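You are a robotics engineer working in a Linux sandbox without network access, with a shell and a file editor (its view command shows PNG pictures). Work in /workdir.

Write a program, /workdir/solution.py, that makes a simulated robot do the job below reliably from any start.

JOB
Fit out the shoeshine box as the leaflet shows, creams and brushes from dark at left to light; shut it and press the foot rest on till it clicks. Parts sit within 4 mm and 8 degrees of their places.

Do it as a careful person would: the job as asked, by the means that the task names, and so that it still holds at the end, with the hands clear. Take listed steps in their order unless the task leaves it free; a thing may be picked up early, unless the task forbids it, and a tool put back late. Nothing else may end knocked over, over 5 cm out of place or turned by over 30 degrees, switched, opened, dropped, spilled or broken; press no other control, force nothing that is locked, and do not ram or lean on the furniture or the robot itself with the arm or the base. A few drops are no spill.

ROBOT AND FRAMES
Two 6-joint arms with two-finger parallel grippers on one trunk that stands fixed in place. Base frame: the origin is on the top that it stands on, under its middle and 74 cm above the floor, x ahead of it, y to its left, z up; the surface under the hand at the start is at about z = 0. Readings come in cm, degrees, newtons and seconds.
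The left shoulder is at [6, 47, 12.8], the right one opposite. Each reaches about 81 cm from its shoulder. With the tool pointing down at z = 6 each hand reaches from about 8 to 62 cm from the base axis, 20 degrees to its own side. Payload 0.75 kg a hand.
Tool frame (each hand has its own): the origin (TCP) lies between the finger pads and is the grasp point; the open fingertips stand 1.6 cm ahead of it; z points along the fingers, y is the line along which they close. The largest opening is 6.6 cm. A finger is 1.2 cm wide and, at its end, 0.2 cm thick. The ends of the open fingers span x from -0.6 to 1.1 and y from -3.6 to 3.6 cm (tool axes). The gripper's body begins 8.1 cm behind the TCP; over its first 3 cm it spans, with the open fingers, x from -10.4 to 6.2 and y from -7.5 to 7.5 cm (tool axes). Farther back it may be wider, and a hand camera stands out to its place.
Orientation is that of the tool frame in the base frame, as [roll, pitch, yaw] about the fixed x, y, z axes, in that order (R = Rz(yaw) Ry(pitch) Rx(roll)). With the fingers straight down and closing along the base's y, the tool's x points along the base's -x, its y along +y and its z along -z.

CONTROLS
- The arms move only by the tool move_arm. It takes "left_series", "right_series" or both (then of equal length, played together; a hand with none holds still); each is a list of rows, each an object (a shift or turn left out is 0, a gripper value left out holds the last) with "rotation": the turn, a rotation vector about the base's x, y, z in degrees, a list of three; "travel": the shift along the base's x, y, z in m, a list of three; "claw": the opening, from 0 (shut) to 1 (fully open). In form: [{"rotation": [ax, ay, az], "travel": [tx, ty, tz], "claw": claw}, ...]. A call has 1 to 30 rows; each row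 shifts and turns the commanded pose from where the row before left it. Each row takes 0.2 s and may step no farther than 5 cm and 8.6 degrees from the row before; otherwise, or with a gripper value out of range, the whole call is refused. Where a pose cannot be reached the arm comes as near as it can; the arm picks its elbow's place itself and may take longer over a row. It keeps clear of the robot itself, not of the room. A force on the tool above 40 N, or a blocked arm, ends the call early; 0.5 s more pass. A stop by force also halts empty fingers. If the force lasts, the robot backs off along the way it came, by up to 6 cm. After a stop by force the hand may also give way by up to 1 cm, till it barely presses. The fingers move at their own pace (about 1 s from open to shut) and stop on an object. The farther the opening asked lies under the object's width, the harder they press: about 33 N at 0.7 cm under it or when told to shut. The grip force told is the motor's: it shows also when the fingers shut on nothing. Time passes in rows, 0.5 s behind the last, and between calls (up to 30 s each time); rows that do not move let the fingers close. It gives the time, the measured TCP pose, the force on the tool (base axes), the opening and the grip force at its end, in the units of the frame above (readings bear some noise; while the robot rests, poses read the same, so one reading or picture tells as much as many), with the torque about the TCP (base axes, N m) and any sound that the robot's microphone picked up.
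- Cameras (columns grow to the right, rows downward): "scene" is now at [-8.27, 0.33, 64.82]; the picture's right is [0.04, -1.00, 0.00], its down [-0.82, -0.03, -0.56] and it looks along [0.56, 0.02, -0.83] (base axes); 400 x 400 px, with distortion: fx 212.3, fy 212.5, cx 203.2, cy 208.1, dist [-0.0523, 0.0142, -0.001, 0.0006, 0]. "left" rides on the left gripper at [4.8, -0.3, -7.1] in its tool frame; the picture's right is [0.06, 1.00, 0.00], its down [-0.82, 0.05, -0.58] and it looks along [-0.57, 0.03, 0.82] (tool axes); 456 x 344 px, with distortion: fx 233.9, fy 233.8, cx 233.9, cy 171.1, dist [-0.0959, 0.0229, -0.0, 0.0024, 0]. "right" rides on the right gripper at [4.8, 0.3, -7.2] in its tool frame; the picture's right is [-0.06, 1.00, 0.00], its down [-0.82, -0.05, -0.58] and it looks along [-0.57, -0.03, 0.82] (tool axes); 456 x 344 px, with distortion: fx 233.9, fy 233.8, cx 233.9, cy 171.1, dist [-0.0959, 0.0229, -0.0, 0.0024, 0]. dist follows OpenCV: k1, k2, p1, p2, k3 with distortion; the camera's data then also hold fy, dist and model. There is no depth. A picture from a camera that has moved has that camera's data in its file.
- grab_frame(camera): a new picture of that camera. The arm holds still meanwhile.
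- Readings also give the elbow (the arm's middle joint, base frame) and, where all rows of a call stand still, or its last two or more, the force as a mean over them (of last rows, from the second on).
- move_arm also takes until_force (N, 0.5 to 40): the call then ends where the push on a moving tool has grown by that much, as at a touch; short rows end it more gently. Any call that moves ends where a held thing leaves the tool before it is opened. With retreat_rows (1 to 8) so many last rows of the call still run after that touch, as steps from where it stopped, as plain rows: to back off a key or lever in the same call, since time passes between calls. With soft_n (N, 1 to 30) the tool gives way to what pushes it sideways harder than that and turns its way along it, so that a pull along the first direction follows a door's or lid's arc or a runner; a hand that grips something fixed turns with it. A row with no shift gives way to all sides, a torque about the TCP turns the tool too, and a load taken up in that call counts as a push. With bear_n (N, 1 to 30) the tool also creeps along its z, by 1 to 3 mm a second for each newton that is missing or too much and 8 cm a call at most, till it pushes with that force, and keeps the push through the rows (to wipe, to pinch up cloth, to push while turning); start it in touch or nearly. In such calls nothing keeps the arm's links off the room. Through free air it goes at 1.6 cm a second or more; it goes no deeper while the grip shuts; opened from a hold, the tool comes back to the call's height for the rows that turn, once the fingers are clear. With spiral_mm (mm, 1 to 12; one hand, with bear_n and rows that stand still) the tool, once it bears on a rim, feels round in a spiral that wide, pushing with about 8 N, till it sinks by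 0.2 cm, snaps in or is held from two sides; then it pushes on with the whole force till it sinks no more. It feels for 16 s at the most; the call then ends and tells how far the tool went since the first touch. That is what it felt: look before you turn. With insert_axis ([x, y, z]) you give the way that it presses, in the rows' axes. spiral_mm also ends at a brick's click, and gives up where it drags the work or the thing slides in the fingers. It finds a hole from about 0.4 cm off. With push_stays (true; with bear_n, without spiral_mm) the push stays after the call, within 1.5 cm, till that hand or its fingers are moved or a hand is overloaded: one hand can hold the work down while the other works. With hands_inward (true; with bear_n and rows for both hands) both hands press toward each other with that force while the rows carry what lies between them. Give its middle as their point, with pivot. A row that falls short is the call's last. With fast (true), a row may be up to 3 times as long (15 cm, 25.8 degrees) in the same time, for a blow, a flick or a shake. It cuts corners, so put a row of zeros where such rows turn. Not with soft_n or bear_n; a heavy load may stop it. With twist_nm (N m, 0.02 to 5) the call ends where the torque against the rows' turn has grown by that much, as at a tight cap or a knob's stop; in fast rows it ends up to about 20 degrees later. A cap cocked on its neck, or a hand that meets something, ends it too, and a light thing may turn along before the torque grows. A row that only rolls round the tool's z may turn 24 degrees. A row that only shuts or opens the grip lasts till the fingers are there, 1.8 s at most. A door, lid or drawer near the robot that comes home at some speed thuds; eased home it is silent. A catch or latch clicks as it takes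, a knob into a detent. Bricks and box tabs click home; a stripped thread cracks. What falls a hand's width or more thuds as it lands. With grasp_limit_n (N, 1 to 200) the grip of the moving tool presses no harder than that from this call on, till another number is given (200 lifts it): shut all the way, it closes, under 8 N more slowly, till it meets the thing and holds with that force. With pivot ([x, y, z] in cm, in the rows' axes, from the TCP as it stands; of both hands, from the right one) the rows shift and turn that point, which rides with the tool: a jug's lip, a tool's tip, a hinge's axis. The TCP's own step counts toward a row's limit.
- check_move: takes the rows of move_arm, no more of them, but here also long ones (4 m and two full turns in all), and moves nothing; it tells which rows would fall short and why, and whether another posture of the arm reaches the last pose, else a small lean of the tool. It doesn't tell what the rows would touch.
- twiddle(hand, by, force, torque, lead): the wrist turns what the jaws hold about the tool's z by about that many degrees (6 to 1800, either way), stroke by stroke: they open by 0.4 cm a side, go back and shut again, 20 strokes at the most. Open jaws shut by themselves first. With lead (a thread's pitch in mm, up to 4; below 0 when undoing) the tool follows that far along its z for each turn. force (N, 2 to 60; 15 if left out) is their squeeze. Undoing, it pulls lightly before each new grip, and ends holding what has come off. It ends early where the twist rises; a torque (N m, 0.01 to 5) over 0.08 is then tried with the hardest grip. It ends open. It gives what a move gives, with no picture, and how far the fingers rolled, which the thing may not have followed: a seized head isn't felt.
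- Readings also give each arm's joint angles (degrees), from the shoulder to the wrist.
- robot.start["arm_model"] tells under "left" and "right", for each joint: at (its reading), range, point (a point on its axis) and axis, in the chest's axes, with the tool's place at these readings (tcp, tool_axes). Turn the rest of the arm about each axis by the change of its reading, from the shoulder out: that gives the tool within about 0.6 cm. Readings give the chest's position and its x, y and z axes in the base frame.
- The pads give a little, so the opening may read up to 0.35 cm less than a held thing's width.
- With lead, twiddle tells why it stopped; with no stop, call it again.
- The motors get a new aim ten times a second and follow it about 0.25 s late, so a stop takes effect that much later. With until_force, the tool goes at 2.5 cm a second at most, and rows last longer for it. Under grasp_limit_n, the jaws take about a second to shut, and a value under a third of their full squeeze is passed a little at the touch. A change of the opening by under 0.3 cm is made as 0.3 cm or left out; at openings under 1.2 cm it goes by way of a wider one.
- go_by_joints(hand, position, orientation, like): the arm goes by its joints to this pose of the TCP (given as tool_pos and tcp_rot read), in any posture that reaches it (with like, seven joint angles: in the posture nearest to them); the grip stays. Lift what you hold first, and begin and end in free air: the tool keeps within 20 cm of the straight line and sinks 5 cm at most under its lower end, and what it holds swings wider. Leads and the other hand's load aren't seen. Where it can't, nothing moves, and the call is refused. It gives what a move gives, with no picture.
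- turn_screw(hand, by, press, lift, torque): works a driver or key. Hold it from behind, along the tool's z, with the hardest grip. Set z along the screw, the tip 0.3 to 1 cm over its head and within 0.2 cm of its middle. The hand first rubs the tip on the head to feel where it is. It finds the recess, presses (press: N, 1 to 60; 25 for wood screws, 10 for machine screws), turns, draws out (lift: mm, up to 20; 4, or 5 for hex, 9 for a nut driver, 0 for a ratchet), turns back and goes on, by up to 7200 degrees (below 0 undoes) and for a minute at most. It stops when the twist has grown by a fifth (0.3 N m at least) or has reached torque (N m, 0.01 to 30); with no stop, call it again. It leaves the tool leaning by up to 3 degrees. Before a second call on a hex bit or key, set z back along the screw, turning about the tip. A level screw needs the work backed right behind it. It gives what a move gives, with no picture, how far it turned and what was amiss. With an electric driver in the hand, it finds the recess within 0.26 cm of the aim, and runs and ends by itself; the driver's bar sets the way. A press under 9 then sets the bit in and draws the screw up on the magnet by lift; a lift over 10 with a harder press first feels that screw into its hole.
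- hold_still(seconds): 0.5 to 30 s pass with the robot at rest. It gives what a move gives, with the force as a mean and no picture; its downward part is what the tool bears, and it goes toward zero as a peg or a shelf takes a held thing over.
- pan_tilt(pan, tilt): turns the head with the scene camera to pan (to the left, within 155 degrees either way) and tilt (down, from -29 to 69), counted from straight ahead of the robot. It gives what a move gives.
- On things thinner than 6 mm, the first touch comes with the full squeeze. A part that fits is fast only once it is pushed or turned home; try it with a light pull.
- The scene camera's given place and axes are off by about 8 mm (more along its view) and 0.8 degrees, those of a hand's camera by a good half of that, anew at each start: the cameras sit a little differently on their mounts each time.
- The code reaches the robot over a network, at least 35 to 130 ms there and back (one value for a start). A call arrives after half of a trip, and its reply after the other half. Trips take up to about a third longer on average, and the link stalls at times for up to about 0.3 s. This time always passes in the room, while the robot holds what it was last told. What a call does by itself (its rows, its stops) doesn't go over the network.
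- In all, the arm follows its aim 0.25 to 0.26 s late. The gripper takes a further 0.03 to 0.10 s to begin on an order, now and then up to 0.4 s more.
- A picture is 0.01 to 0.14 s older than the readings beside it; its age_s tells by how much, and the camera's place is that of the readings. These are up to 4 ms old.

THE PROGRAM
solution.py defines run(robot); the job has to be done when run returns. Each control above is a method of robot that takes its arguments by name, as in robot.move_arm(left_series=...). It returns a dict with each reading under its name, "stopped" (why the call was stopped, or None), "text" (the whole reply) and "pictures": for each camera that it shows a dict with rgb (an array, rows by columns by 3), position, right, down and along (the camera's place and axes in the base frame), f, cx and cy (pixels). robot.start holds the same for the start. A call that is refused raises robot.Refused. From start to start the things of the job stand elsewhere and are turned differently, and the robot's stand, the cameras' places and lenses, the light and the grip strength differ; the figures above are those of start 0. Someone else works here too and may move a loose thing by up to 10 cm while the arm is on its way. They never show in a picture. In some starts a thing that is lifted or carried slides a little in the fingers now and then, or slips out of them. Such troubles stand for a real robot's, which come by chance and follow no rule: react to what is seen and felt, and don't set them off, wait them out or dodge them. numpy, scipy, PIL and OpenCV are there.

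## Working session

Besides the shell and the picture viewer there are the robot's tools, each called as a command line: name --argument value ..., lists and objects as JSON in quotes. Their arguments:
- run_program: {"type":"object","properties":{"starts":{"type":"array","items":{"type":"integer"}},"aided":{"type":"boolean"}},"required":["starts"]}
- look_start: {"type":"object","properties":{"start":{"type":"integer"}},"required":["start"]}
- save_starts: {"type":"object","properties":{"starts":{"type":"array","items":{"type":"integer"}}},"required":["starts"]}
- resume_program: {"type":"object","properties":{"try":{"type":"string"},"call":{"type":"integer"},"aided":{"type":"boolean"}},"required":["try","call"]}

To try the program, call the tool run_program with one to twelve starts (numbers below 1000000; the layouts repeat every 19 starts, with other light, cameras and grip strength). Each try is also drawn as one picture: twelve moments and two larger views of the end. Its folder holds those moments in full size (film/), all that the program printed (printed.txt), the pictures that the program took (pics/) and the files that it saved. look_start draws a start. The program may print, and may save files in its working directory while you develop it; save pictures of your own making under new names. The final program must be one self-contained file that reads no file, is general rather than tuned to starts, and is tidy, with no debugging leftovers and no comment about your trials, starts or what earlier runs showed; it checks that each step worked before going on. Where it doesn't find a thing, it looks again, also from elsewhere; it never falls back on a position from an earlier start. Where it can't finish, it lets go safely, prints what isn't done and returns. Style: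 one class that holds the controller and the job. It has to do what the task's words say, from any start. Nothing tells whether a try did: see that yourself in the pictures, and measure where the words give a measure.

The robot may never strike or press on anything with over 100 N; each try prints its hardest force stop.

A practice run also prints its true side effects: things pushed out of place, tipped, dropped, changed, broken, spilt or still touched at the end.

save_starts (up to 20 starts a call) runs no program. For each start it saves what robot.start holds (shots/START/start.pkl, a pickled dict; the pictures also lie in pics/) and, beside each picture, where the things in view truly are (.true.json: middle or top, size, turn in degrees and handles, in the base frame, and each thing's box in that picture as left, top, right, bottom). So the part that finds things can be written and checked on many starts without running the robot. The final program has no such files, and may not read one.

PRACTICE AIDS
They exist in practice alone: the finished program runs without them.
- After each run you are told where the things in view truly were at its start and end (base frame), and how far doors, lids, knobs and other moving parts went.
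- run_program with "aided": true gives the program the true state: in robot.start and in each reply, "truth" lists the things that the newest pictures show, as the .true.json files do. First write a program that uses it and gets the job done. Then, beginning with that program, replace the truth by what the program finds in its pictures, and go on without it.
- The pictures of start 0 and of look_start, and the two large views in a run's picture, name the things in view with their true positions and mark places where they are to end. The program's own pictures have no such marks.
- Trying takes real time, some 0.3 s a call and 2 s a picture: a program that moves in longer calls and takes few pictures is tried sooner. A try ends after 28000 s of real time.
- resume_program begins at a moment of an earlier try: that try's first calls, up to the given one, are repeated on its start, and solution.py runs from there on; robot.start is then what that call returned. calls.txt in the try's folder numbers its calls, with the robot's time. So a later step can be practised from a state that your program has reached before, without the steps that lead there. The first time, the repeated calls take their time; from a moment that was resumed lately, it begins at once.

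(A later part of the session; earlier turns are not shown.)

```bash
cd /workdir && cat src/a_geo.py src/b_model.py
```

```text
"""Fit out the shoeshine box with two arms.

Lengths are in cm and angles in degrees; poses are 4 x 4 matrices. One Kalman
filter holds the poses of all things and the errors of the arms and cameras.
It is fed by fitting the edges of small solid models to the pictures. Grasps,
hand-overs and paths are searched against the same models.
"""
from collections import Counter
from functools import lru_cache
from types import SimpleNamespace

import cv2
import numpy as np
from scipy.linalg import block_diag
from scipy.spatial import ConvexHull
from scipy.spatial.transform import Rotation

HANDS = ("left", "right")
OTHER = {"left": "right", "right": "left"}
X, Y, Z = np.eye(3)


# ---------------------------------------------------------------- geometry

def pose(rotation=np.eye(3), position=(0, 0, 0)):
    rotation, position = np.asarray(rotation, float), np.asarray(position, float)
    T = np.zeros(np.broadcast_shapes(rotation.shape[:-2], position.shape[:-1]) + (4, 4))
    T[..., :3, :3], T[..., :3, 3], T[..., 3, 3] = rotation, position, 1
    return T


def turn(axis, degrees):
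    """Rotation matrices about the coordinate axis 0, 1 or 2."""
    angle = np.radians(degrees)
    R = np.zeros(np.shape(angle) + (3, 3))
    i, j = (axis + 1) % 3, (axis + 2) % 3
    R[..., axis, axis] = 1
    R[..., i, i] = R[..., j, j] = np.cos(angle)
    R[..., j, i], R[..., i, j] = np.sin(angle), -np.sin(angle)
    return R


def at(x=0.0, y=0.0, z=0.0, yaw=0.0):
    return pose(turn(2, yaw), (x, y, z))


def inv(T):
    R = np.swapaxes(T[..., :3, :3], -1, -2)
    return pose(R, -(R @ T[..., :3, 3:])[..., 0])


def apply(T, points):
    return points @ np.swapaxes(T[..., :3, :3], -1, -2) + T[..., None, :3, 3]


def shifted(T, step):
    return pose(position=step) @ T


def motion(v):
    """The pose of a small motion: a shift and a rotation vector."""
    return pose(Rotation.from_rotvec(v[3:], degrees=True).as_matrix(), v[:3])


def twist(T):
    return np.r_[T[:3, 3], Rotation.from_matrix(T[:3, :3]).as_rotvec(degrees=True)]


def adjoint(T):
    """Carries small motions from the frame T to the frame that T is given in."""
    R, A = T[:3, :3], np.zeros((6, 6))
    A[:3, :3] = A[3:, 3:] = R
    A[:3, 3:] = np.radians(np.cross(T[:3, 3], R.T).T)
    return A


def spread(doubt, frame=at()):
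    """The covariance of small motions whose parts are independent in the given frame."""
    root = adjoint(frame) * np.array(doubt)
    return root @ root.T


def unit(v):
    return v / np.maximum(norm(v), 1e-9)[..., None]


def norm(v):
    return np.linalg.norm(v, axis=-1)


def angle_between(a, b):
    return np.degrees(np.arccos(np.clip((unit(a) * unit(b)).sum(-1), -1, 1)))


# -------------------------------------------------------------- kinematics

CRANK = 11.23  # the elbow sits this far ahead of the upper arm's beam


def arm_geometry(model, chest):
    """Link lengths and joint ranges; the listed third joint does not move."""
    points, moving = np.array(model["point"]), [0, 1, 3, 4, 5, 6]
    return SimpleNamespace(
        shoulder=points[1] + chest, upper=norm(points[3] - points[1]),
        fore=norm(points[5] - points[3]), hand=norm(model["tcp"] - points[5]),
        low=np.array(model["range"])[moving, 0], high=np.array(model["range"])[moving, 1])


def links(arm, q):
    """Poses of the upper arm, the forearm and the tool for joint angles q."""
    R1 = turn(2, q[..., 0]) @ turn(1, q[..., 1])
    R2 = R1 @ turn(1, q[..., 2] - 90)
    R3 = R2 @ turn(0, q[..., 3]) @ turn(1, q[..., 4]) @ turn(0, q[..., 5]) @ turn(1, 90)
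    elbow = arm.shoulder + arm.upper * R1 @ turn(1, CRANK)[:, 2]
    tip = elbow + arm.fore * R2[..., 0] + arm.hand * R3[..., 2]
    return pose(R1, arm.shoulder), pose(R2, elbow), pose(R3, tip)


def solve(arm, T):
    """Joint angles for tool poses, with the elbow up and the wrist bent down."""
    wrist = T[..., :3, 3] - arm.hand * T[..., :3, 2] - arm.shoulder
    azimuth = np.degrees(np.arctan2(wrist[..., 1], wrist[..., 0]))
    cosine = (norm(wrist) ** 2 - arm.upper ** 2 - arm.fore ** 2) / (2 * arm.upper * arm.fore)
    bend = np.arccos(np.clip(cosine, -1, 1))
    slope = (np.arctan2(norm(wrist[..., :2]), wrist[..., 2])
             - np.arctan2(arm.fore * np.sin(bend), arm.upper + arm.fore * np.cos(bend)))
    shoulder, elbow = np.degrees(slope) - CRANK, np.degrees(bend) + CRANK
    forearm = turn(2, azimuth) @ turn(1, shoulder + elbow - 90)
    M = np.swapaxes(forearm, -1, -2) @ T[..., :3, :3] @ turn(1, -90)
    hand = (np.arctan2(M[..., 1, 0], -M[..., 2, 0]), np.arccos(np.clip(M[..., 0, 0], -1, 1)),
            np.arctan2(M[..., 0, 1], M[..., 0, 2]))
    return np.stack([azimuth, shoulder, elbow, *np.degrees(hand)], -1)


# ------------------------------------------------------------ solid models

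(BLUE, TABLE, WOOD, PALE, BLACK, BROWN, WHITE, CREAM, GREY, RED, ORANGE, BRASS,
 CARD, ROBOT) = range(14)
UNKNOWN = -1
BOARD_TOP = 0.9


def solid(corners, colour, form="hull", step=0.4):
    """A convex body: its planes, and samples of its edges with both face normals."""
    corners = np.array(corners, float)
    hull = ConvexHull(corners)
    planes, face = np.unique(np.round(hull.equations, 5) + 0.0, axis=0, return_inverse=True)
    normals, samples = planes[face.ravel(), :3], []
    for i, (triangle, neighbours) in enumerate(zip(hull.simplices, hull.neighbors)):
        for k, j in enumerate(neighbours):
            if j > i and normals[i] @ normals[j] < 0.9999:
                a, b = corners[np.delete(triangle, k)]
                count = max(1, round(norm(b - a) / step))
                samples += [(a + (b - a) * (n + 0.5) / count, unit(b - a), normals[i], normals[j])
                            for n in range(count)]
    low, high = corners.min(0), corners.max(0)
    return SimpleNamespace(planes=planes, samples=np.array(samples), colour=colour, form=form,
                           triangles=corners[hull.simplices], normals=normals,
                           centre=(low + high) / 2, half=(high - low) / 2,
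                           radius=norm(corners - (low + high) / 2).max())


def span(a):
    return (-a, a) if np.isscalar(a) else a


def block(x, y, z, colour, step=0.4):
    corners = [(a, b, c) for a in span(x) for b in span(y) for c in span(z)]
    return solid(corners, colour, "block", step)


def drum(radius, z, colour, x=0.0, y=0.0, bevel=0.0):
    rings = [(radius, z[0]), (radius, z[1] - bevel), (radius - bevel, z[1])]
    corners = [(x + r * np.cos(a), y + r * np.sin(a), h)
               for a in np.radians(range(0, 360, 15)) for r, h in rings]
    return solid(corners, colour, "drum")


def shape(solids, painted=()):
    """A rigid body of several solids; painted ones are seen but have no bulk."""
    low = np.min([s.centre - s.half for s in solids], 0)
    high = np.max([s.centre + s.half for s in solids], 0)
    seen = [*solids, *painted]
    return SimpleNamespace(solids=solids, seen=seen, samples=np.vstack([s.samples for s in seen]),
                           corners=np.unique(np.vstack([s.triangles for s in solids]).reshape(-1, 3), axis=0),
                           centre=(low + high) / 2, half=(high - low) / 2)


def ribs(x, y, z, along):
    """The two ribs of a groove for a divider that runs along x or y."""
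    sides = (np.array([-0.85, -0.35]), np.array([0.35, 0.85]))
    if along == "x":
        return [block(x, y + side, z, PALE) for side in sides]
    return [block(x + side, y, z, PALE) for side in sides]


def box_shape():
    z, rib = (0.8, 7.4), (0.8, 4.8)
    return shape(
        [block(8.4, 12.9, (0, 0.8), WOOD), block((-8.4, -7.5), 12.9, z, WOOD),
         block((7.5, 8.4), 12.9, z, WOOD), block(7.5, (-12.9, -12), z, WOOD),
         block(7.5, (12, 12.9), z, WOOD), block(2.8, (-15.9, -12.9), (0, 4), WOOD),
         block(5.5, (12.9, 16.5), (0, 3), WOOD),
         *ribs(0, (-12, -11.3), rib, "y"), *ribs(0, (11.3, 12), rib, "y"),
         *ribs((6.8, 7.5), 0, rib, "x"), *ribs((-7.5, -6.8), 4, rib, "x"),
         *ribs((-7.5, -6.8), -4, rib, "x")],
        [block(1.6, (-15.15, -14.55), (3.9, 4.01), BLACK),
         *(drum(0.65, (2.9, 3.01), BLACK, x, 14.9) for x in (-3.2, 3.2))])


def jar_shape(colour):
    return shape([drum(2.27, (0, 0.9), colour), drum(2.27, (0.9, 3.0), PALE),
                  drum(2.27, (3.0, 3.7), colour), drum(2.35, (3.7, 5.2), colour, bevel=0.1)])


def brush_shape(colour, bristles):
    back = [(a * x, b * y, z) for a in (-1, 1) for b in (-1, 1)
            for x, y, z in ((2, 4.8, 2.2), (1.8, 5, 2.2), (2, 4.8, 3.2), (1.8, 5, 3.2),
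                            (1.8, 4.8, 3.4))]
    return shape([solid(back, colour, "block"), block(1.7, 4.6, (0, 2.2), bristles)])


def foot_shape():
    outline = ((1.2, -5.65), (1.76, -5.1), (2.55, 2.4), (1.94, 4.56), (0.63, 5.65))
    plate = [(s * x, y, z) for s in (-1, 1) for x, y in outline for z in (1.6, 2.1)]
    return shape([block(2, (-3.6, 3.35), (0, 1.6), GREY), solid(plate, GREY),
                  block(1.9, (-2.25, -1.75), (2.1, 2.7), GREY)])


def horn_shape():
    outline = ((1.5, 0), (1.5, 2.9), (0.89, 9.9), (0.38, 10.5))
    return shape([solid([(s * x, y, z) for s in (-1, 1) for y in (-0.2, 0.2)
                         for x, z in outline], RED)])


def leaflet_shape():
    sheet = apply(pose(turn(1, -28), (8.7, 0, 0.2)),
                  np.array([(x, y, z) for x in span(0.2) for y in span(21) for z in (0, 29.7)]))
    struts = [[(x, y + d, z) for x, z in ((8.5, 0.3), (-7.5, 0.3), (-1.8, 19.5)) for d in (-0.15, 0.15)]
              for y in (-12.5, 12.5)]
    return shape([solid(sheet, CARD, "slab", step=1), block(9.65, 21, (0, 0.3), CARD, step=1),
                  *(solid(strut, CARD, step=1) for strut in struts)])


def divider_stand(at_y):
    return shape([block(x, (y - 0.5, y + 0.5), (0, 1.1), PALE)
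                  for x in ((-1.02, -0.35), (0.35, 1.02)) for y in (-at_y, at_y)])


SHAPES = {
    "table": shape([block((-12, 69), 72, (-3, 0), TABLE, step=50)]),
    "board": shape([block(16.5, 42.15, (0, BOARD_TOP), BLUE, step=1)]),
    "leaflet": leaflet_shape(),
    "box": box_shape(),
    "lid": shape([block(8.4, 12.9, (0.55, 1.25), WOOD), block(7.4, 11.9, (0, 0.55), WOOD),
                  block(2, 3.45, (1.25, 4.45), WOOD),
                  *(drum(0.37, (4.45, 5.5), BRASS, 0, y, 0.1) for y in (-2, 2))]),
    "long divider": shape([block(0.3, 11.9, (0, 4), PALE), *ribs((0.3, 1), 0, (0, 3.9), "x"),
                           *ribs((-1, -0.3), 4, (0, 3.9), "x"),
                           *ribs((-1, -0.3), -4, (0, 3.9), "x")]),
    "short divider": shape([block(0.3, 3.5, (0, 4), PALE)]),
    "black cream": jar_shape(BLACK),
    "brown cream": jar_shape(BROWN),
    "white cream": jar_shape(WHITE),
    "black brush": brush_shape(BLACK, BLACK),
    "cream brush": brush_shape(CREAM, PALE),
    "foot rest": foot_shape(),
    "dauber": shape([drum(0.58, (0, 6.2), ORANGE), drum(1.25, (6.2, 7.55), ORANGE),
                     drum(1.18, (7.55, 9.1), GREY, bevel=0.25)]),
    "shoe horn": horn_shape(),
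}
STANDS = {
    "long divider": divider_stand(9.5),
    "short divider": divider_stand(2.5),
    "dauber": shape([drum(1.3, (0, 2), PALE)]),
    "shoe horn": shape([block(2.3, 1, (0, 2.1), PALE)]),
}
# Room that is left alone: over the board while things on it are unknown, and the table beside it.
OVER_BOARD = shape([block(16.5, 42.15, (0, 11.5), UNKNOWN, step=50)])
BESIDE_BOARD = shape([block(25, y, (0, 7), UNKNOWN, step=50) for y in ((-80, -49), (49, 80))])

# Sections of a finger: z, the range in x, and the range in y from its tip's pad outward.
FINGER = np.array([(1.6, -0.11, 0.89, 0.0, 0.15), (-4.4, -2.3, 2.1, 0.62, 2.75),
                   (-8.1, -2.3, 2.1, 0.3, 2.2)])
PINCH = np.array([0.35, 0, 1.1])  # the middle of the fingers' hold, in the tool frame
TIP = np.array([0.39, 0, 1.6])
WIDEST = 6.61
PALM = (((-2, 2), (-7.5, 7.5), (-10.3, -8.1)), ((-10.4, -2), (-2.4, 2.4), (-13, -8.3)),
        ((2, 6.2), (-1.6, 1.6), (-11, -8.3)), ((-3, 3), (-3, 3), (-22, -10.3)))
UPPER_ARM = (((-2.3, 2.3), (-3, 3), (5, 32.3)), ((2.3, 8.5), (-3, 3), (27.7, 32.3)))
FOREARM = (((0, 30), (-2.7, 2.7), (-2.5, 2.5)),)


@lru_cache(maxsize=256)
def fingers_shape(width, grown=0.0, sections=3):
    """The fingers at an opening, in the tool frame."""
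    sections = FINGER[:sections] + grown * np.array([1, -1, 1, -1, 1])
    return shape([solid([(x, side * (width / 2 + y), z) for z, *s in sections
                         for x in s[:2] for y in s[2:]], ROBOT, step=0.25) for side in (-1, 1)])


@lru_cache(maxsize=16)
def link_shape(blocks, grown=0.0):
    return shape([block(*(np.add(side, (-grown, grown)) for side in sides), ROBOT, step=50)
                  for sides in blocks])


def filling(blocks):
    """Balls (x, y, z, radius) that fill some blocks."""
    balls = []
    for low, high in np.swapaxes(np.array(blocks, float), 1, 2):
        radius = (high - low).min() / 2
        axes = [np.linspace(a + radius, b - radius, max(2, int((b - a) / radius / 1.3 + 0.3)))
                if b - a > 2.6 * radius else [(a + b) / 2] for a, b in zip(low, high)]
        balls += [(x, y, z, 1.15 * radius) for x in axes[0] for y in axes[1] for z in axes[2]]
    return np.array(balls)


def finger_filling():
    """Balls along the finger on the +y side, its pad at y = 0."""
    balls = []
    for z in (1.5, 1.1, 0.6, 0.1, -0.5, -1.1, -1.8, -2.6, -3.5, -4.4, -5.6, -7):
        x0, x1, y0, y1 = (np.interp(-z, -FINGER[:, 0], column) for column in FINGER[:, 1:].T)
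        radius = (y1 - y0) / 2
        balls += [(x, y0 + radius, z, radius) for x in np.linspace(x0 + radius, x1 - radius, 3)]
        balls += [(x, y1 - 0.08, z, 0.08) for x in (x0 + 0.08, x1 - 0.08)]
    return np.array(balls)


FINGER_BALLS, PALM_BALLS = finger_filling(), filling(PALM)
UPPER_BALLS, FORE_BALLS = filling(UPPER_ARM), filling(FOREARM)


def finger_balls(width):
    """The balls of both fingers, one set for each opening given."""
    finger = FINGER_BALLS + np.asarray(width)[..., None, None] * (0, 0.5, 0, 0)
    return np.concatenate([finger, finger * (1, -1, 1, 1)], -2)


def distance(body, points):
    """Signed distance of points from a solid; for a hull, a lower bound of it."""
    if body.form in ("hull", "slab"):
        d = points @ body.planes[:, :3].T + body.planes[:, 3]
    else:
        d = np.abs(points - body.centre) - body.half
    if body.form == "hull":
        return d.max(-1)
    if body.form == "drum":
        d = np.c_[norm(points[:, :2] - body.centre[:2]) - body.half[0], d[:, 2]]
    return norm(np.maximum(d, 0)) + np.minimum(d.max(-1), 0)


def clearance(obstacles, poses, balls, limit):
    """For each pose, the room (up to limit) between its balls and a list of (shape, pose)."""
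    centres = apply(poses, balls[..., :3])
    points = centres.reshape(-1, 3)
    radii = np.broadcast_to(balls[..., 3], centres.shape[:-1]).ravel()
    room = np.full(len(points), float(limit))
    columns, reach = np.ascontiguousarray(points.T), radii + limit
    for body, T in obstacles:
        centre, half = apply(T, body.centre)[0], np.abs(T[:3, :3]) @ body.half
        near = np.nonzero(np.abs(columns[2] - centre[2]) < half[2] + reach)[0]
        for k in (1, 0):
            near = near[np.abs(columns[k, near] - centre[k]) < half[k] + reach[near]]
        local, size, far = (points[near] - T[:3, 3]) @ T[:3, :3], radii[near], reach[near]
        for part in body.solids if len(near) else ():
            k = part.half.argmin()
            close = np.nonzero(np.abs(local[:, k] - part.centre[k]) < part.half[k] + far)[0]
            gap = distance(part, local[close]) - size[close]
            room[near[close]] = np.minimum(room[near[close]], gap)
    return room.reshape(centres.shape[:-1]).min(-1)
```

```bash
cd /workdir && cat src/e_plan.py src/z_dev.py; cat dev/sh.py
```

```text
# ---------------------------------------------------------------- planning

def handling(turns, pinches, gate=0.0, askew=0.0, drops=(0.1,), tilts=((0, 0),)):
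    """How a kind of part is handled.

    turns: in how many ways, about its z, it looks the same.
    pinches: (closing axis, width, cost, points) of the places where it can be held.
    gate: the height over its seat at which it enters a groove or hole.
    askew: how far it is turned to pass the box's rim.
    drops, tilts: the heights and the tilts (axis, degrees) at which it may be let go."""
    releases = [(pose(turn(axis, tilt), (0, 0, drop + 2 * np.radians(abs(tilt)))),
                 drop * (0.3 if gate else 1) + 0.04 * abs(tilt))
                for drop in drops for axis, tilt in tilts]
    return SimpleNamespace(turns=pose(turn(2, np.arange(turns) * 360 / turns)), pinches=pinches,
                           gate=gate, askew=askew, releases=releases)


def spots(xs, ys, zs):
    return [(x, y, z) for x in xs for y in ys for z in zs]


def edgewise(ys):
    """Pinches for a divider that lies on its side."""
    return (2, 4, FALLEN, spots((-0.55, 0.55), ys, [2]))


FALLEN = 3.0  # the cost of a pinch that is meant for a part that has fallen over
JAR = handling(24, [(0, 4.7, 0.1, [(0, 0, 4.3)]), (0, 4.54, 0, [(0, 0, 2.4)]), (0, 4.54, FALLEN, [(0, 0, 0.9)])],
               drops=(0.1, 0.5))
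BRUSH = handling(2, [(0, 4, 0, spots([0], (-3.6, -2.4, -1.2, 0, 1.2, 2.4, 3.6), [2.7])),
                     (2, 3.4, FALLEN, spots([0], (-3, 0, 3), [1.7]))],
                 drops=(0.1, 0.5, 0.9), tilts=[(1, tilt) for tilt in (0, -3, 3, -6, 6)])
HANDLING = {
    "long divider": handling(1, [(0, 0.6, 0, spots([0], (-10.5, -9, -7.5, -6.5, 6.5, 7.5, 9, 10.5), (2, 2.8))),
                                 (2, 4, FALLEN, spots([0], (-10, -6.5, -2, 2, 6.5, 10), [2]))],
                             gate=4.1, askew=15, drops=(0.1, 1.5)),
    "short divider": handling(2, [(0, 0.6, 0, spots([0], (-2.6, -1.3, 0, 1.3, 2.6), (2, 2.8))), edgewise((-2, 0, 2))],
                              gate=4.1, drops=(0.1, 1.5)),
    "black cream": JAR, "brown cream": JAR, "white cream": JAR,
    "black brush": BRUSH, "cream brush": BRUSH,
    "lid": handling(2, [(0, 4, 0, spots([0], (-1, 0, 1), [2.8]))], gate=0.55, drops=(0,)),
    "foot rest": handling(1, [(0, 4, 0, spots([0], (-2.6, -1.8), [1.1])), (0, 5, 0.5, spots([0], (1.4, 2.2), [1.5])),
                              (2, 2.1, FALLEN, spots([0], (0, 2), [1.05]))], gate=1.05, drops=(0.3,)),
    "dauber": handling(24, [(0, 2.5, 0, [(0, 0, 6.9)]), (0, 1.16, 0.5, [(0, 0, 4)])],
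                       gate=2.5, drops=(0.1, 1)),
    "shoe horn": handling(2, [(1, 0.4, 0, spots([0], [0], (3.5, 5, 6.5, 8, 9.2))),
                              (0, 3, FALLEN, spots([0], (-0.65, 0.65), [2]))], gate=3.5, drops=(0.1, 1.5)),
}
# The leaflet's steps: the part, what it sits on, and its place there.
STEPS = (
    ("long divider", "box", at(0, 0, 0.8)),
    ("short divider", "box", at(-3.9, -4, 0.8, 90)),
    ("short divider", "box", at(-3.9, 4, 0.8, 90)),
    ("short divider", "box", at(3.9, 0, 0.8, 90)),
    ("black cream", "box", at(-3.9, -8.1, 0.8)),
    ("brown cream", "box", at(-3.9, 0, 0.8)),
    ("white cream", "box", at(-3.9, 8.1, 0.8)),
    ("black brush", "box", at(3.9, -6.15, 0.8)),
    ("cream brush", "box", at(3.9, 6.15, 0.8)),
    ("lid", "box", at(0, 0, 6.85)),
    ("foot rest", "lid", at(0, 0, 4.45)),
    ("dauber", "box", at(-3.2, 14.9, 0.5)),
    ("dauber", "box", at(3.2, 14.9, 0.5)),
    ("shoe horn", "box", at(0, -14.85, 0.5)),
)
WANTED = Counter(["board", "leaflet", "box"] + [kind for kind, _, _ in STEPS])

LOWEST = np.array([-170, -60, 27, -168, 12, -168])
HIGHEST = np.array([170, 67, 150, 168, 108, 168])
EASY = np.array([10, 6, 14, 15, 15, 15])  # a joint this far inside its range costs nothing
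LEVERS = np.array([1, 1, 0.8, 0.35, 0.35, 0.25])  # cm that the hand moves for a degree
ARM_ROOM, PALM_ROOM = (1.0, 3.0), (0.7, 2.2)  # the least room, and ample room
STANDOFF = 6.0
HANDOVER_COST = 2.5
SKEW_COST = 0.2


def strain(room, least, ample):
    """Nothing with ample room, 1 with the least that is allowed, infinite below that."""
    return np.where(room < least, np.inf, (np.maximum(ample - room, 0) / (ample - least)) ** 2)


def posture_cost(q):
    return strain(np.minimum(q - LOWEST, HIGHEST - q), 0, EASY).sum(-1)


def arm_clearance(obstacles, upper, fore):
    return np.minimum(clearance(obstacles, upper, UPPER_BALLS, ARM_ROOM[1]),
                      clearance(obstacles, fore, FORE_BALLS, ARM_ROOM[1]))


def reach_cost(arm, stations, width, obstacles, finger_room):
    """The cost of the worst of some tool poses, for many such sets (the first index is the station's)."""
    q = solve(arm, np.array(stations))
    leaps = np.abs(np.diff(q, axis=0)).max((0, 2), initial=0) > 45
    costs = posture_cost(q) + np.where(leaps, np.inf, 0)
    width = np.broadcast_to(width, q.shape[1])
    for angles, cost in zip(q, costs):
        for check in (
                lambda k: strain(arm_clearance(obstacles, *links(arm, angles[k])[:2]), *ARM_ROOM),
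                lambda k: strain(clearance(obstacles, links(arm, angles[k])[2], PALM_BALLS, PALM_ROOM[1]), *PALM_ROOM),
                lambda k: strain(clearance(obstacles, links(arm, angles[k])[2], finger_balls(width[k]),
                                           finger_room[1]), *finger_room)):
            left = np.isfinite(costs).all(0)
            cost[left] += check(left)
    return costs.max(0)


@lru_cache(maxsize=None)
def grasps(kind):
    """Tool poses in the part's frame that hold it, with their widths and costs."""
    poses, widths, costs, body = [], [], [], SHAPES[kind]
    for axis, width, cost, points in HANDLING[kind].pinches:
        facing = np.roll(np.eye(3), axis - 1, 0) @ turn(1, np.arange(0, 360, 10))
        for point in points:
            for flip in (0, 180):
                poses += list(pose(facing @ turn(2, flip), point) @ at(*-PINCH))
                widths += [width] * len(facing)
                costs += [cost + 0.08 * norm(point - body.centre)] * len(facing)
    poses, widths, costs, itself = np.array(poses), np.array(widths), np.array(costs), [(body, at())]
    keep = ((clearance(itself, poses, finger_balls(widths + 0.7), 1) > 0.25)
            & (clearance(itself, poses, PALM_BALLS, 2) > 1))
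    return SimpleNamespace(poses=poses[keep], widths=widths[keep], costs=costs[keep])


@lru_cache(maxsize=None)
def all_grasps(kind):
    """The same for each of the turns in which the part looks alike."""
    table, turns = grasps(kind), HANDLING[kind].turns
    return SimpleNamespace(poses=(turns[:, None] @ table.poses).reshape(-1, 4, 4),
                           widths=np.tile(table.widths, len(turns)), costs=np.tile(table.costs, len(turns)))


def varied(poses, costs, count, apart=2.5):
    """The indices of some cheap tool poses that differ from each other."""
    return spaced(apply(poses, np.array([PINCH, PINCH, PINCH, (2, 0, -6)])).reshape(-1, 12), costs, count, apart)


def backed(T, length):
    return T @ at(z=-length)


def picking_cost(arm, tools, widths, obstacles, rise):
    """For each tool pose, the least cost of picking there, and the pose, a little askew if need be."""
    best, where = np.full(len(tools), np.inf), tools.copy()
    pinches = apply(tools, PINCH[None])[:, 0]
    for skew in (0, -5, 5, -10, 10):
        T = shifted(at(yaw=skew) @ shifted(tools, -pinches), pinches)
        stations = [T, backed(T, STANDOFF / 2), backed(T, STANDOFF), shifted(T, rise * Z)]
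        cost = SKEW_COST * abs(skew) + reach_cost(arm, stations, widths + 0.6, obstacles, (0.15, 0.9))
        better = cost < best
        best[better], where[better] = cost[better], T[better]
    return best, where


def placing_cost(arm, kind, seat, rise, grips, widths, obstacles):
    """For each grip, the least cost of putting the part on its seat, and the pose to let go in."""
    turns = HANDLING[kind].turns
    best, where = np.full(len(grips), np.inf), np.zeros((len(grips), 4, 4))
    for release, extra in HANDLING[kind].releases:
        tools = ((release @ turns)[:, None] @ grips).reshape(-1, 4, 4)
        stations = [seat @ shifted(tools, height * Z) for height in np.array([0, 0.4, 1]) * (rise - release[2, 3])]
        cost = extra + reach_cost(arm, stations, np.tile(widths + 0.4, len(turns)), obstacles, (0.05, 0.6))
        cost = cost.reshape(len(turns), -1) + (0.3 * np.arange(2)[:, None] if len(turns) == 2 else 0)
        better = cost.min(0) < best
        best[better], where[better] = cost.min(0)[better], (release @ turns)[cost.argmin(0)][better]
    return best, where


def sharing_cost(grip, width, others, widths):
    """The cost of a second hand taking hold beside a first that then draws back."""
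    first = [(body, backed(grip, back)) for back in (0, STANDOFF)
             for body in (fingers_shape(round(width + 1, 1)), link_shape(PALM))]
    cost = np.zeros(len(others))
    for back in (0, STANDOFF):
        left = np.isfinite(cost)
        cost[left] += strain(clearance(first, backed(others[left], back), PALM_BALLS, 3.5), 1.5, 3.5)
        left = np.isfinite(cost)
        cost[left] += strain(clearance(first, backed(others[left], back), finger_balls(widths[left] + 1.2), 1.5), 0.5, 1.5)
    return cost


@lru_cache(maxsize=None)
def sharing_row(kind, k):
    """For each grasp of a kind, the cost of sharing the part with grasp k."""
    table, every = grasps(kind), all_grasps(kind)
    costs = sharing_cost(table.poses[k], table.widths[k], every.poses, every.widths)
    return costs.reshape(-1, len(table.poses)).min(0)


def relay_cost(kind, onward):
    """For each grasp, the cost of handing over to another hand whose grasps cost this much."""
    table = grasps(kind)
    rows = [onward[k] + sharing_row(kind, k) for k in varied(table.poses, onward, 12, 4)]
    return HANDOVER_COST + table.costs + np.min(rows + [np.full(len(onward), np.inf)], 0)


@lru_cache(maxsize=1)
def attitudes():
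    return Rotation.random(1500, random_state=0).as_matrix()


def meeting(giver, grip, taker, other, places, obstacles):
    """The least cost of a hand-over at one of some places, and the part's pose there."""
    parts = pose(attitudes()[:, None], places).reshape(-1, 4, 4) @ at(*-(grip[:3, 3] + other[:3, 3]) / 2)
    sides = ((giver, grip), (taker, other))
    ease = 0.02 * parts[:, 2, 3] + 0.002 * angle_between(parts[:, :3, 2], Z)
    rough = ease + sum(posture_cost(solve(arm, backed(parts @ G, back))) for arm, G in sides for back in (0, STANDOFF))
    few = np.argsort(rough)[:150]
    cost = ease[few] + sum(reach_cost(arm, [parts[few] @ G, backed(parts[few] @ G, STANDOFF)], WIDEST, obstacles, (3, 5))
                           for arm, G in sides)
    return cost.min(), parts[few[cost.argmin()]]


def viewpoints(mount, target, distances, tilts):
    """Tool poses from which the hand's camera has a point in the free part of its picture."""
    toward = turn(2, np.arange(0, 360, 20))[:, None] @ turn(1, 180 - np.array(tilts))
    eyes = pose(toward, target).reshape(-1, 1, 4, 4) @ pose(position=-np.outer(distances, Z))
    return eyes.reshape(-1, 1, 4, 4) @ pose(turn(2, np.arange(0, 360, 20)) @ turn(0, -15)) @ inv(mount)


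def resample(points, lengths, shares):
    along = np.r_[0, np.cumsum(lengths + 1e-9)]
    return np.stack([np.interp(shares * along[-1], along, column) for column in points.T], -1)


def best_route(arm, routes, load, obstacles):
    """Of some routes through joint space with the same ends, the roomiest short one."""
    lengths = norm(np.diff(routes, axis=1) * LEVERS)
    count = int(lengths.sum(1).max() / 2.5) + 8
    q = np.array([resample(route, steps, np.linspace(0, 1, count)) for route, steps in zip(routes, lengths)])
    upper, fore, tool = links(arm, q)
    cost = 0.02 * lengths.sum(1) + np.where((q < LOWEST - 5) | (q > HIGHEST + 2), np.inf, 0).sum((1, 2))
    for room, least, ample in ((arm_clearance(obstacles, upper, fore), 1.2, ARM_ROOM[1]),
                               (clearance(obstacles, tool, PALM_BALLS, 4), 1.5, 4),
                               (clearance(obstacles, tool, load, 4), 1.5, 4)):
        least = min(least, room[0, [0, -1]].min() - 0.2)
        cost += strain(room, least, ample).mean(1) * lengths.sum(1) * 0.5
    return routes[cost.argmin()] if np.isfinite(cost.min()) else None


# DEV HOOKS
import pickle, time, traceback, os, builtins
np.set_printoptions(precision=2, suppress=True, linewidth=200)
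J=ShoeshineJob
LOG=[]; MOVES=[]
OUT=open('dev.txt','w',buffering=1)
def P(*a): builtins.print(*a,file=OUT)
def print(*a):
    P('##',*a); builtins.print(*a)
    if 'Setback' in a[0] or 'Stopped' in a[0]: P('   at',' < '.join(f.name for f in traceback.extract_tb(a[1].__traceback__)[::-1] if f.name not in('new','f')))
class Spy:
    def __init__(s,r): s.r=r; s.start=r.start; s.Refused=r.Refused; s.n=0; s.last={}; s.pic=None; s.clock=0
    def __getattr__(s,k):
        def f(**kw):
            s.n+=1; r=getattr(s.r,k)(**kw); s.clock=r.get('clock',s.clock)
            if k=='grab_frame': s.pic=r
            else:
                s.last=r
                extra=[l for l in r['text'].split('\n') if not l.startswith(('clock','left_','right_','chest','head')) and 'joints allow' not in l and 'stops so far' not in l]
                if r['stopped'] or extra: P('  !!',s.n,k,r['stopped'],' | '.join(extra)[:300],[r[h+'_wrist_force'] for h in HANDS])
            return r
        return f
def wrap(name,after=None,before=None):
    old=getattr(J,name)
    def new(self,*a,**k):
        if before: before(self,*a,**k)
        r=old(self,*a,**k)
        if after: after(self,r,*a,**k)
        return r
    setattr(J,name,new)
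def bname(t): return next((k for k,v in {**SHAPES,**{'+'+k:v for k,v in STANDS.items()}}.items() if v is t.body),'*'+t.kind)
def unname(n): return STANDS[n[1:]] if n[0]=='+' else shape(SHAPES[n[1:]].solids+STANDS[n[1:]].solids) if n[0]=='*' else SHAPES[n]
def rel(s,t):
    T=s.place_of(t)
    try: S=s.seat_of(s.now)
    except RuntimeError: return twist(T)
    return twist(inv(S)@T) if norm(S[:3,3]-T[:3,3])<12 else twist(T)
def after_look(self,cam,eye,last=None):
    r=self.robot.pic
    LOG.append(dict(n=self.robot.n,eye=eye.name,C=self.place_of(eye),pic={k:v for k,v in r['pictures'][eye.name].items() if k!='rgb'},truth=r.get('truth'),last=last and last.kind,step=self.now,
        things=[(t.kind,bname(t),self.place_of(t),t.quality) for t in self.things],
        arms=[(a.angles,a.width,a.pose,a.fore_pose,a.upper_pose,a.errors,a.reading) for a in self.arms]))
    b=[t.quality for t in self.things if t.kind=='box']; d=lambda q: q if q is None else '%.2f'%q
    P('  look',self.robot.n,eye.name,'box',b and d(b[0]),'|',last and 'q '+str(d(last.quality)),last and rel(self,last),'bad:',[t.kind for t in self.things[1:] if t.quality==0 and t.kind not in('stand','leaflet')])
def desc(T): return 'p%s z%s cam%s'%(T[:3,3].round(1),T[:3,2].round(2),T[:3,0].round(1))
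def save(self):
    r=self.robot; self.robot=None; N=[t for t in self.nodes if hasattr(t,'body')]; B=[t.body for t in N]; names=[bname(t) for t in N]
    L=[a.lens.image for a in self.arms]
    for a in self.arms: a.lens.image=None
    for t,n in zip(N,names): t.body=n
    pickle.dump(self.__dict__,open('ckpt%d.pkl'%r.n,'wb'))
    for t,b in zip(N,B): t.body=b
    for a,l in zip(self.arms,L): a.lens.image=l
    self.robot=r
def before_step(self,step):
    self.now=step; P('STEP',step,STEPS[step][0],'call',self.robot.n,'clock',self.robot.clock,'cpu',round(time.process_time())); save(self)
    if step>LAST: raise KeyboardInterrupt
J.now=0
wrap('look',after_look); wrap('do_step',before=before_step)
wrap('recover',before=lambda s: (P('RECOVER',s.robot.n),s.surveyed and save(s)))
wrap('adopt',lambda s,r,e,t,f: P(' adopt',s.robot.n,e.name,t.kind,twist(s.place_of(t)).round(1),'q%.2f g%.1f sh%.2f sc%.0f'%(f.quality,f.seen.gain,f.seen.share,f.score)))
wrap('forget',before=lambda s,t: P(' forget',s.robot.n,t.kind,twist(s.place_of(t)).round(1)))
wrap('survey',lambda s,r: [P(' found',t.kind,twist(s.place_of(t))[[0,1,5]].round(1),'votes %.0f'%t.votes) for t in s.things if t.kind in WANTED])
wrap('take_hold',before=lambda s,r: P(' plan',r.arm.name,'%.2f'%r.cost,desc(s.place_of(r.thing)@r.tool),solve(r.arm,s.place_of(r.thing)@r.tool).round()))
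wrap('attach',lambda s,r,p,h: P(' holds',s.robot.n,p.arm.name,'width',p.arm.width,'miss',twist(h@p.grip)))
wrap('line_up',before=lambda s,th,st,rel: P(' put',th.parent.name,twist(rel),desc(s.seat_of(st)@rel@inv(th.local)),solve(th.parent,s.seat_of(st)@rel@inv(th.local)).round()))
wrap('plan_handover',lambda s,r,th,st: P(' way %.2f'%r.cost,*((desc(inv(th.local)),'->',desc(r.grip),'at',twist(r.part).round()) if r.cost<1e9 else ())))
def after_move(tag):
    def f(s,r,arm,*a,**k):
        if arm.held and norm(s.seat_of(s.now)[:3,3]-s.place_of(arm.held)[:3,3])<12:
            P('   ',tag,s.robot.n,rel(s,arm.held),'F',s.robot.last[arm.name+'_wrist_force'],arm.width)
        elif tag=='nudge' and arm.width<.1: P('    press',s.robot.n,arm.pose[:3,3],'F',s.robot.last[arm.name+'_wrist_force'])
    return f
wrap('feel_in',lambda s,r,*a: P('  felt',r,'h %.2f'%s.heights(*a[:2]).max(),'box',twist(s.place_of(s.thing('box')))[[0,1,5]]))
wrap('sits_well',lambda s,r,t: P('  sits',r,'%.2f'%s.misplacement(t),rel(s,t)))
for _t in('wiggle','nudge','glide'): wrap(_t,after_move(_t))
wrap('drive',lambda s,r,a,path,pace: MOVES.append((s.robot.n,a.name,a.command.copy(),a.reading.copy(),a.side.copy(),a.held and a.held.kind,pace,a.lead.copy(),path[-1]-a.angles)))
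wrap('anchor',lambda s,r,a: P(' anchor',s.robot.n,a.name,a.command-a.reading,a.lead))
def run(robot):
    job=J(Spy(robot))
    try:
        if CKPT:
            r=job.robot; job.__dict__=pickle.load(open(CKPT,'rb')); job.robot=r; r.n=int(CKPT.split('ckpt')[-1][:-4]); J.raise_arms=lambda s: None
            for t in job.nodes:
                if hasattr(t,'body'): t.body=unname(t.body)
            if not RECOVER:
                old=J.recover; J.recover=lambda s: setattr(J,'recover',old)
        if SKIP: wrap('survey',lambda s,r: s.done.update(SKIP))
        job.run()
    except KeyboardInterrupt: pass
    except Exception: traceback.print_exc(file=OUT); builtins.print(traceback.format_exc()[-300:])
    P('END',job.robot.n,job.robot.clock,round(time.process_time()))
    pickle.dump(LOG,open('log.pkl','wb')); pickle.dump(MOVES,open('moves.pkl','wb')); OUT.close()
import sys,re
# sh.py RUN START STEP [looks]
L=open(f'/workdir/runs/{sys.argv[1]}_start{sys.argv[2]}/dev.txt').read().split('STEP ')
for st in sys.argv[3].split(','):
  for b in [b for b in L if b.split(' ')[0]==st]:
    on=len(sys.argv)>5
    for l in b.split('\n'):
        on|=l.startswith(' put')
        if not on or l.startswith(('  File','    ~','    r=','    self','Traceback','    job','    ^')): continue
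        if l.startswith('  look'):
            if len(sys.argv)<5: continue
            l=re.sub(r'box q(\S+) n\S+ u\S+ \| [a-z ]+? q',r'b\1 q',l)
        l=re.sub(r'\s+',' ',l).replace('[ ','[').replace(' ]',']').replace(', ',' ')
        l=re.sub(r'(?<![0-9])0\.(?=[0-9])','.',l); print(l[:int(110 if '!!' not in l else 420)])
```

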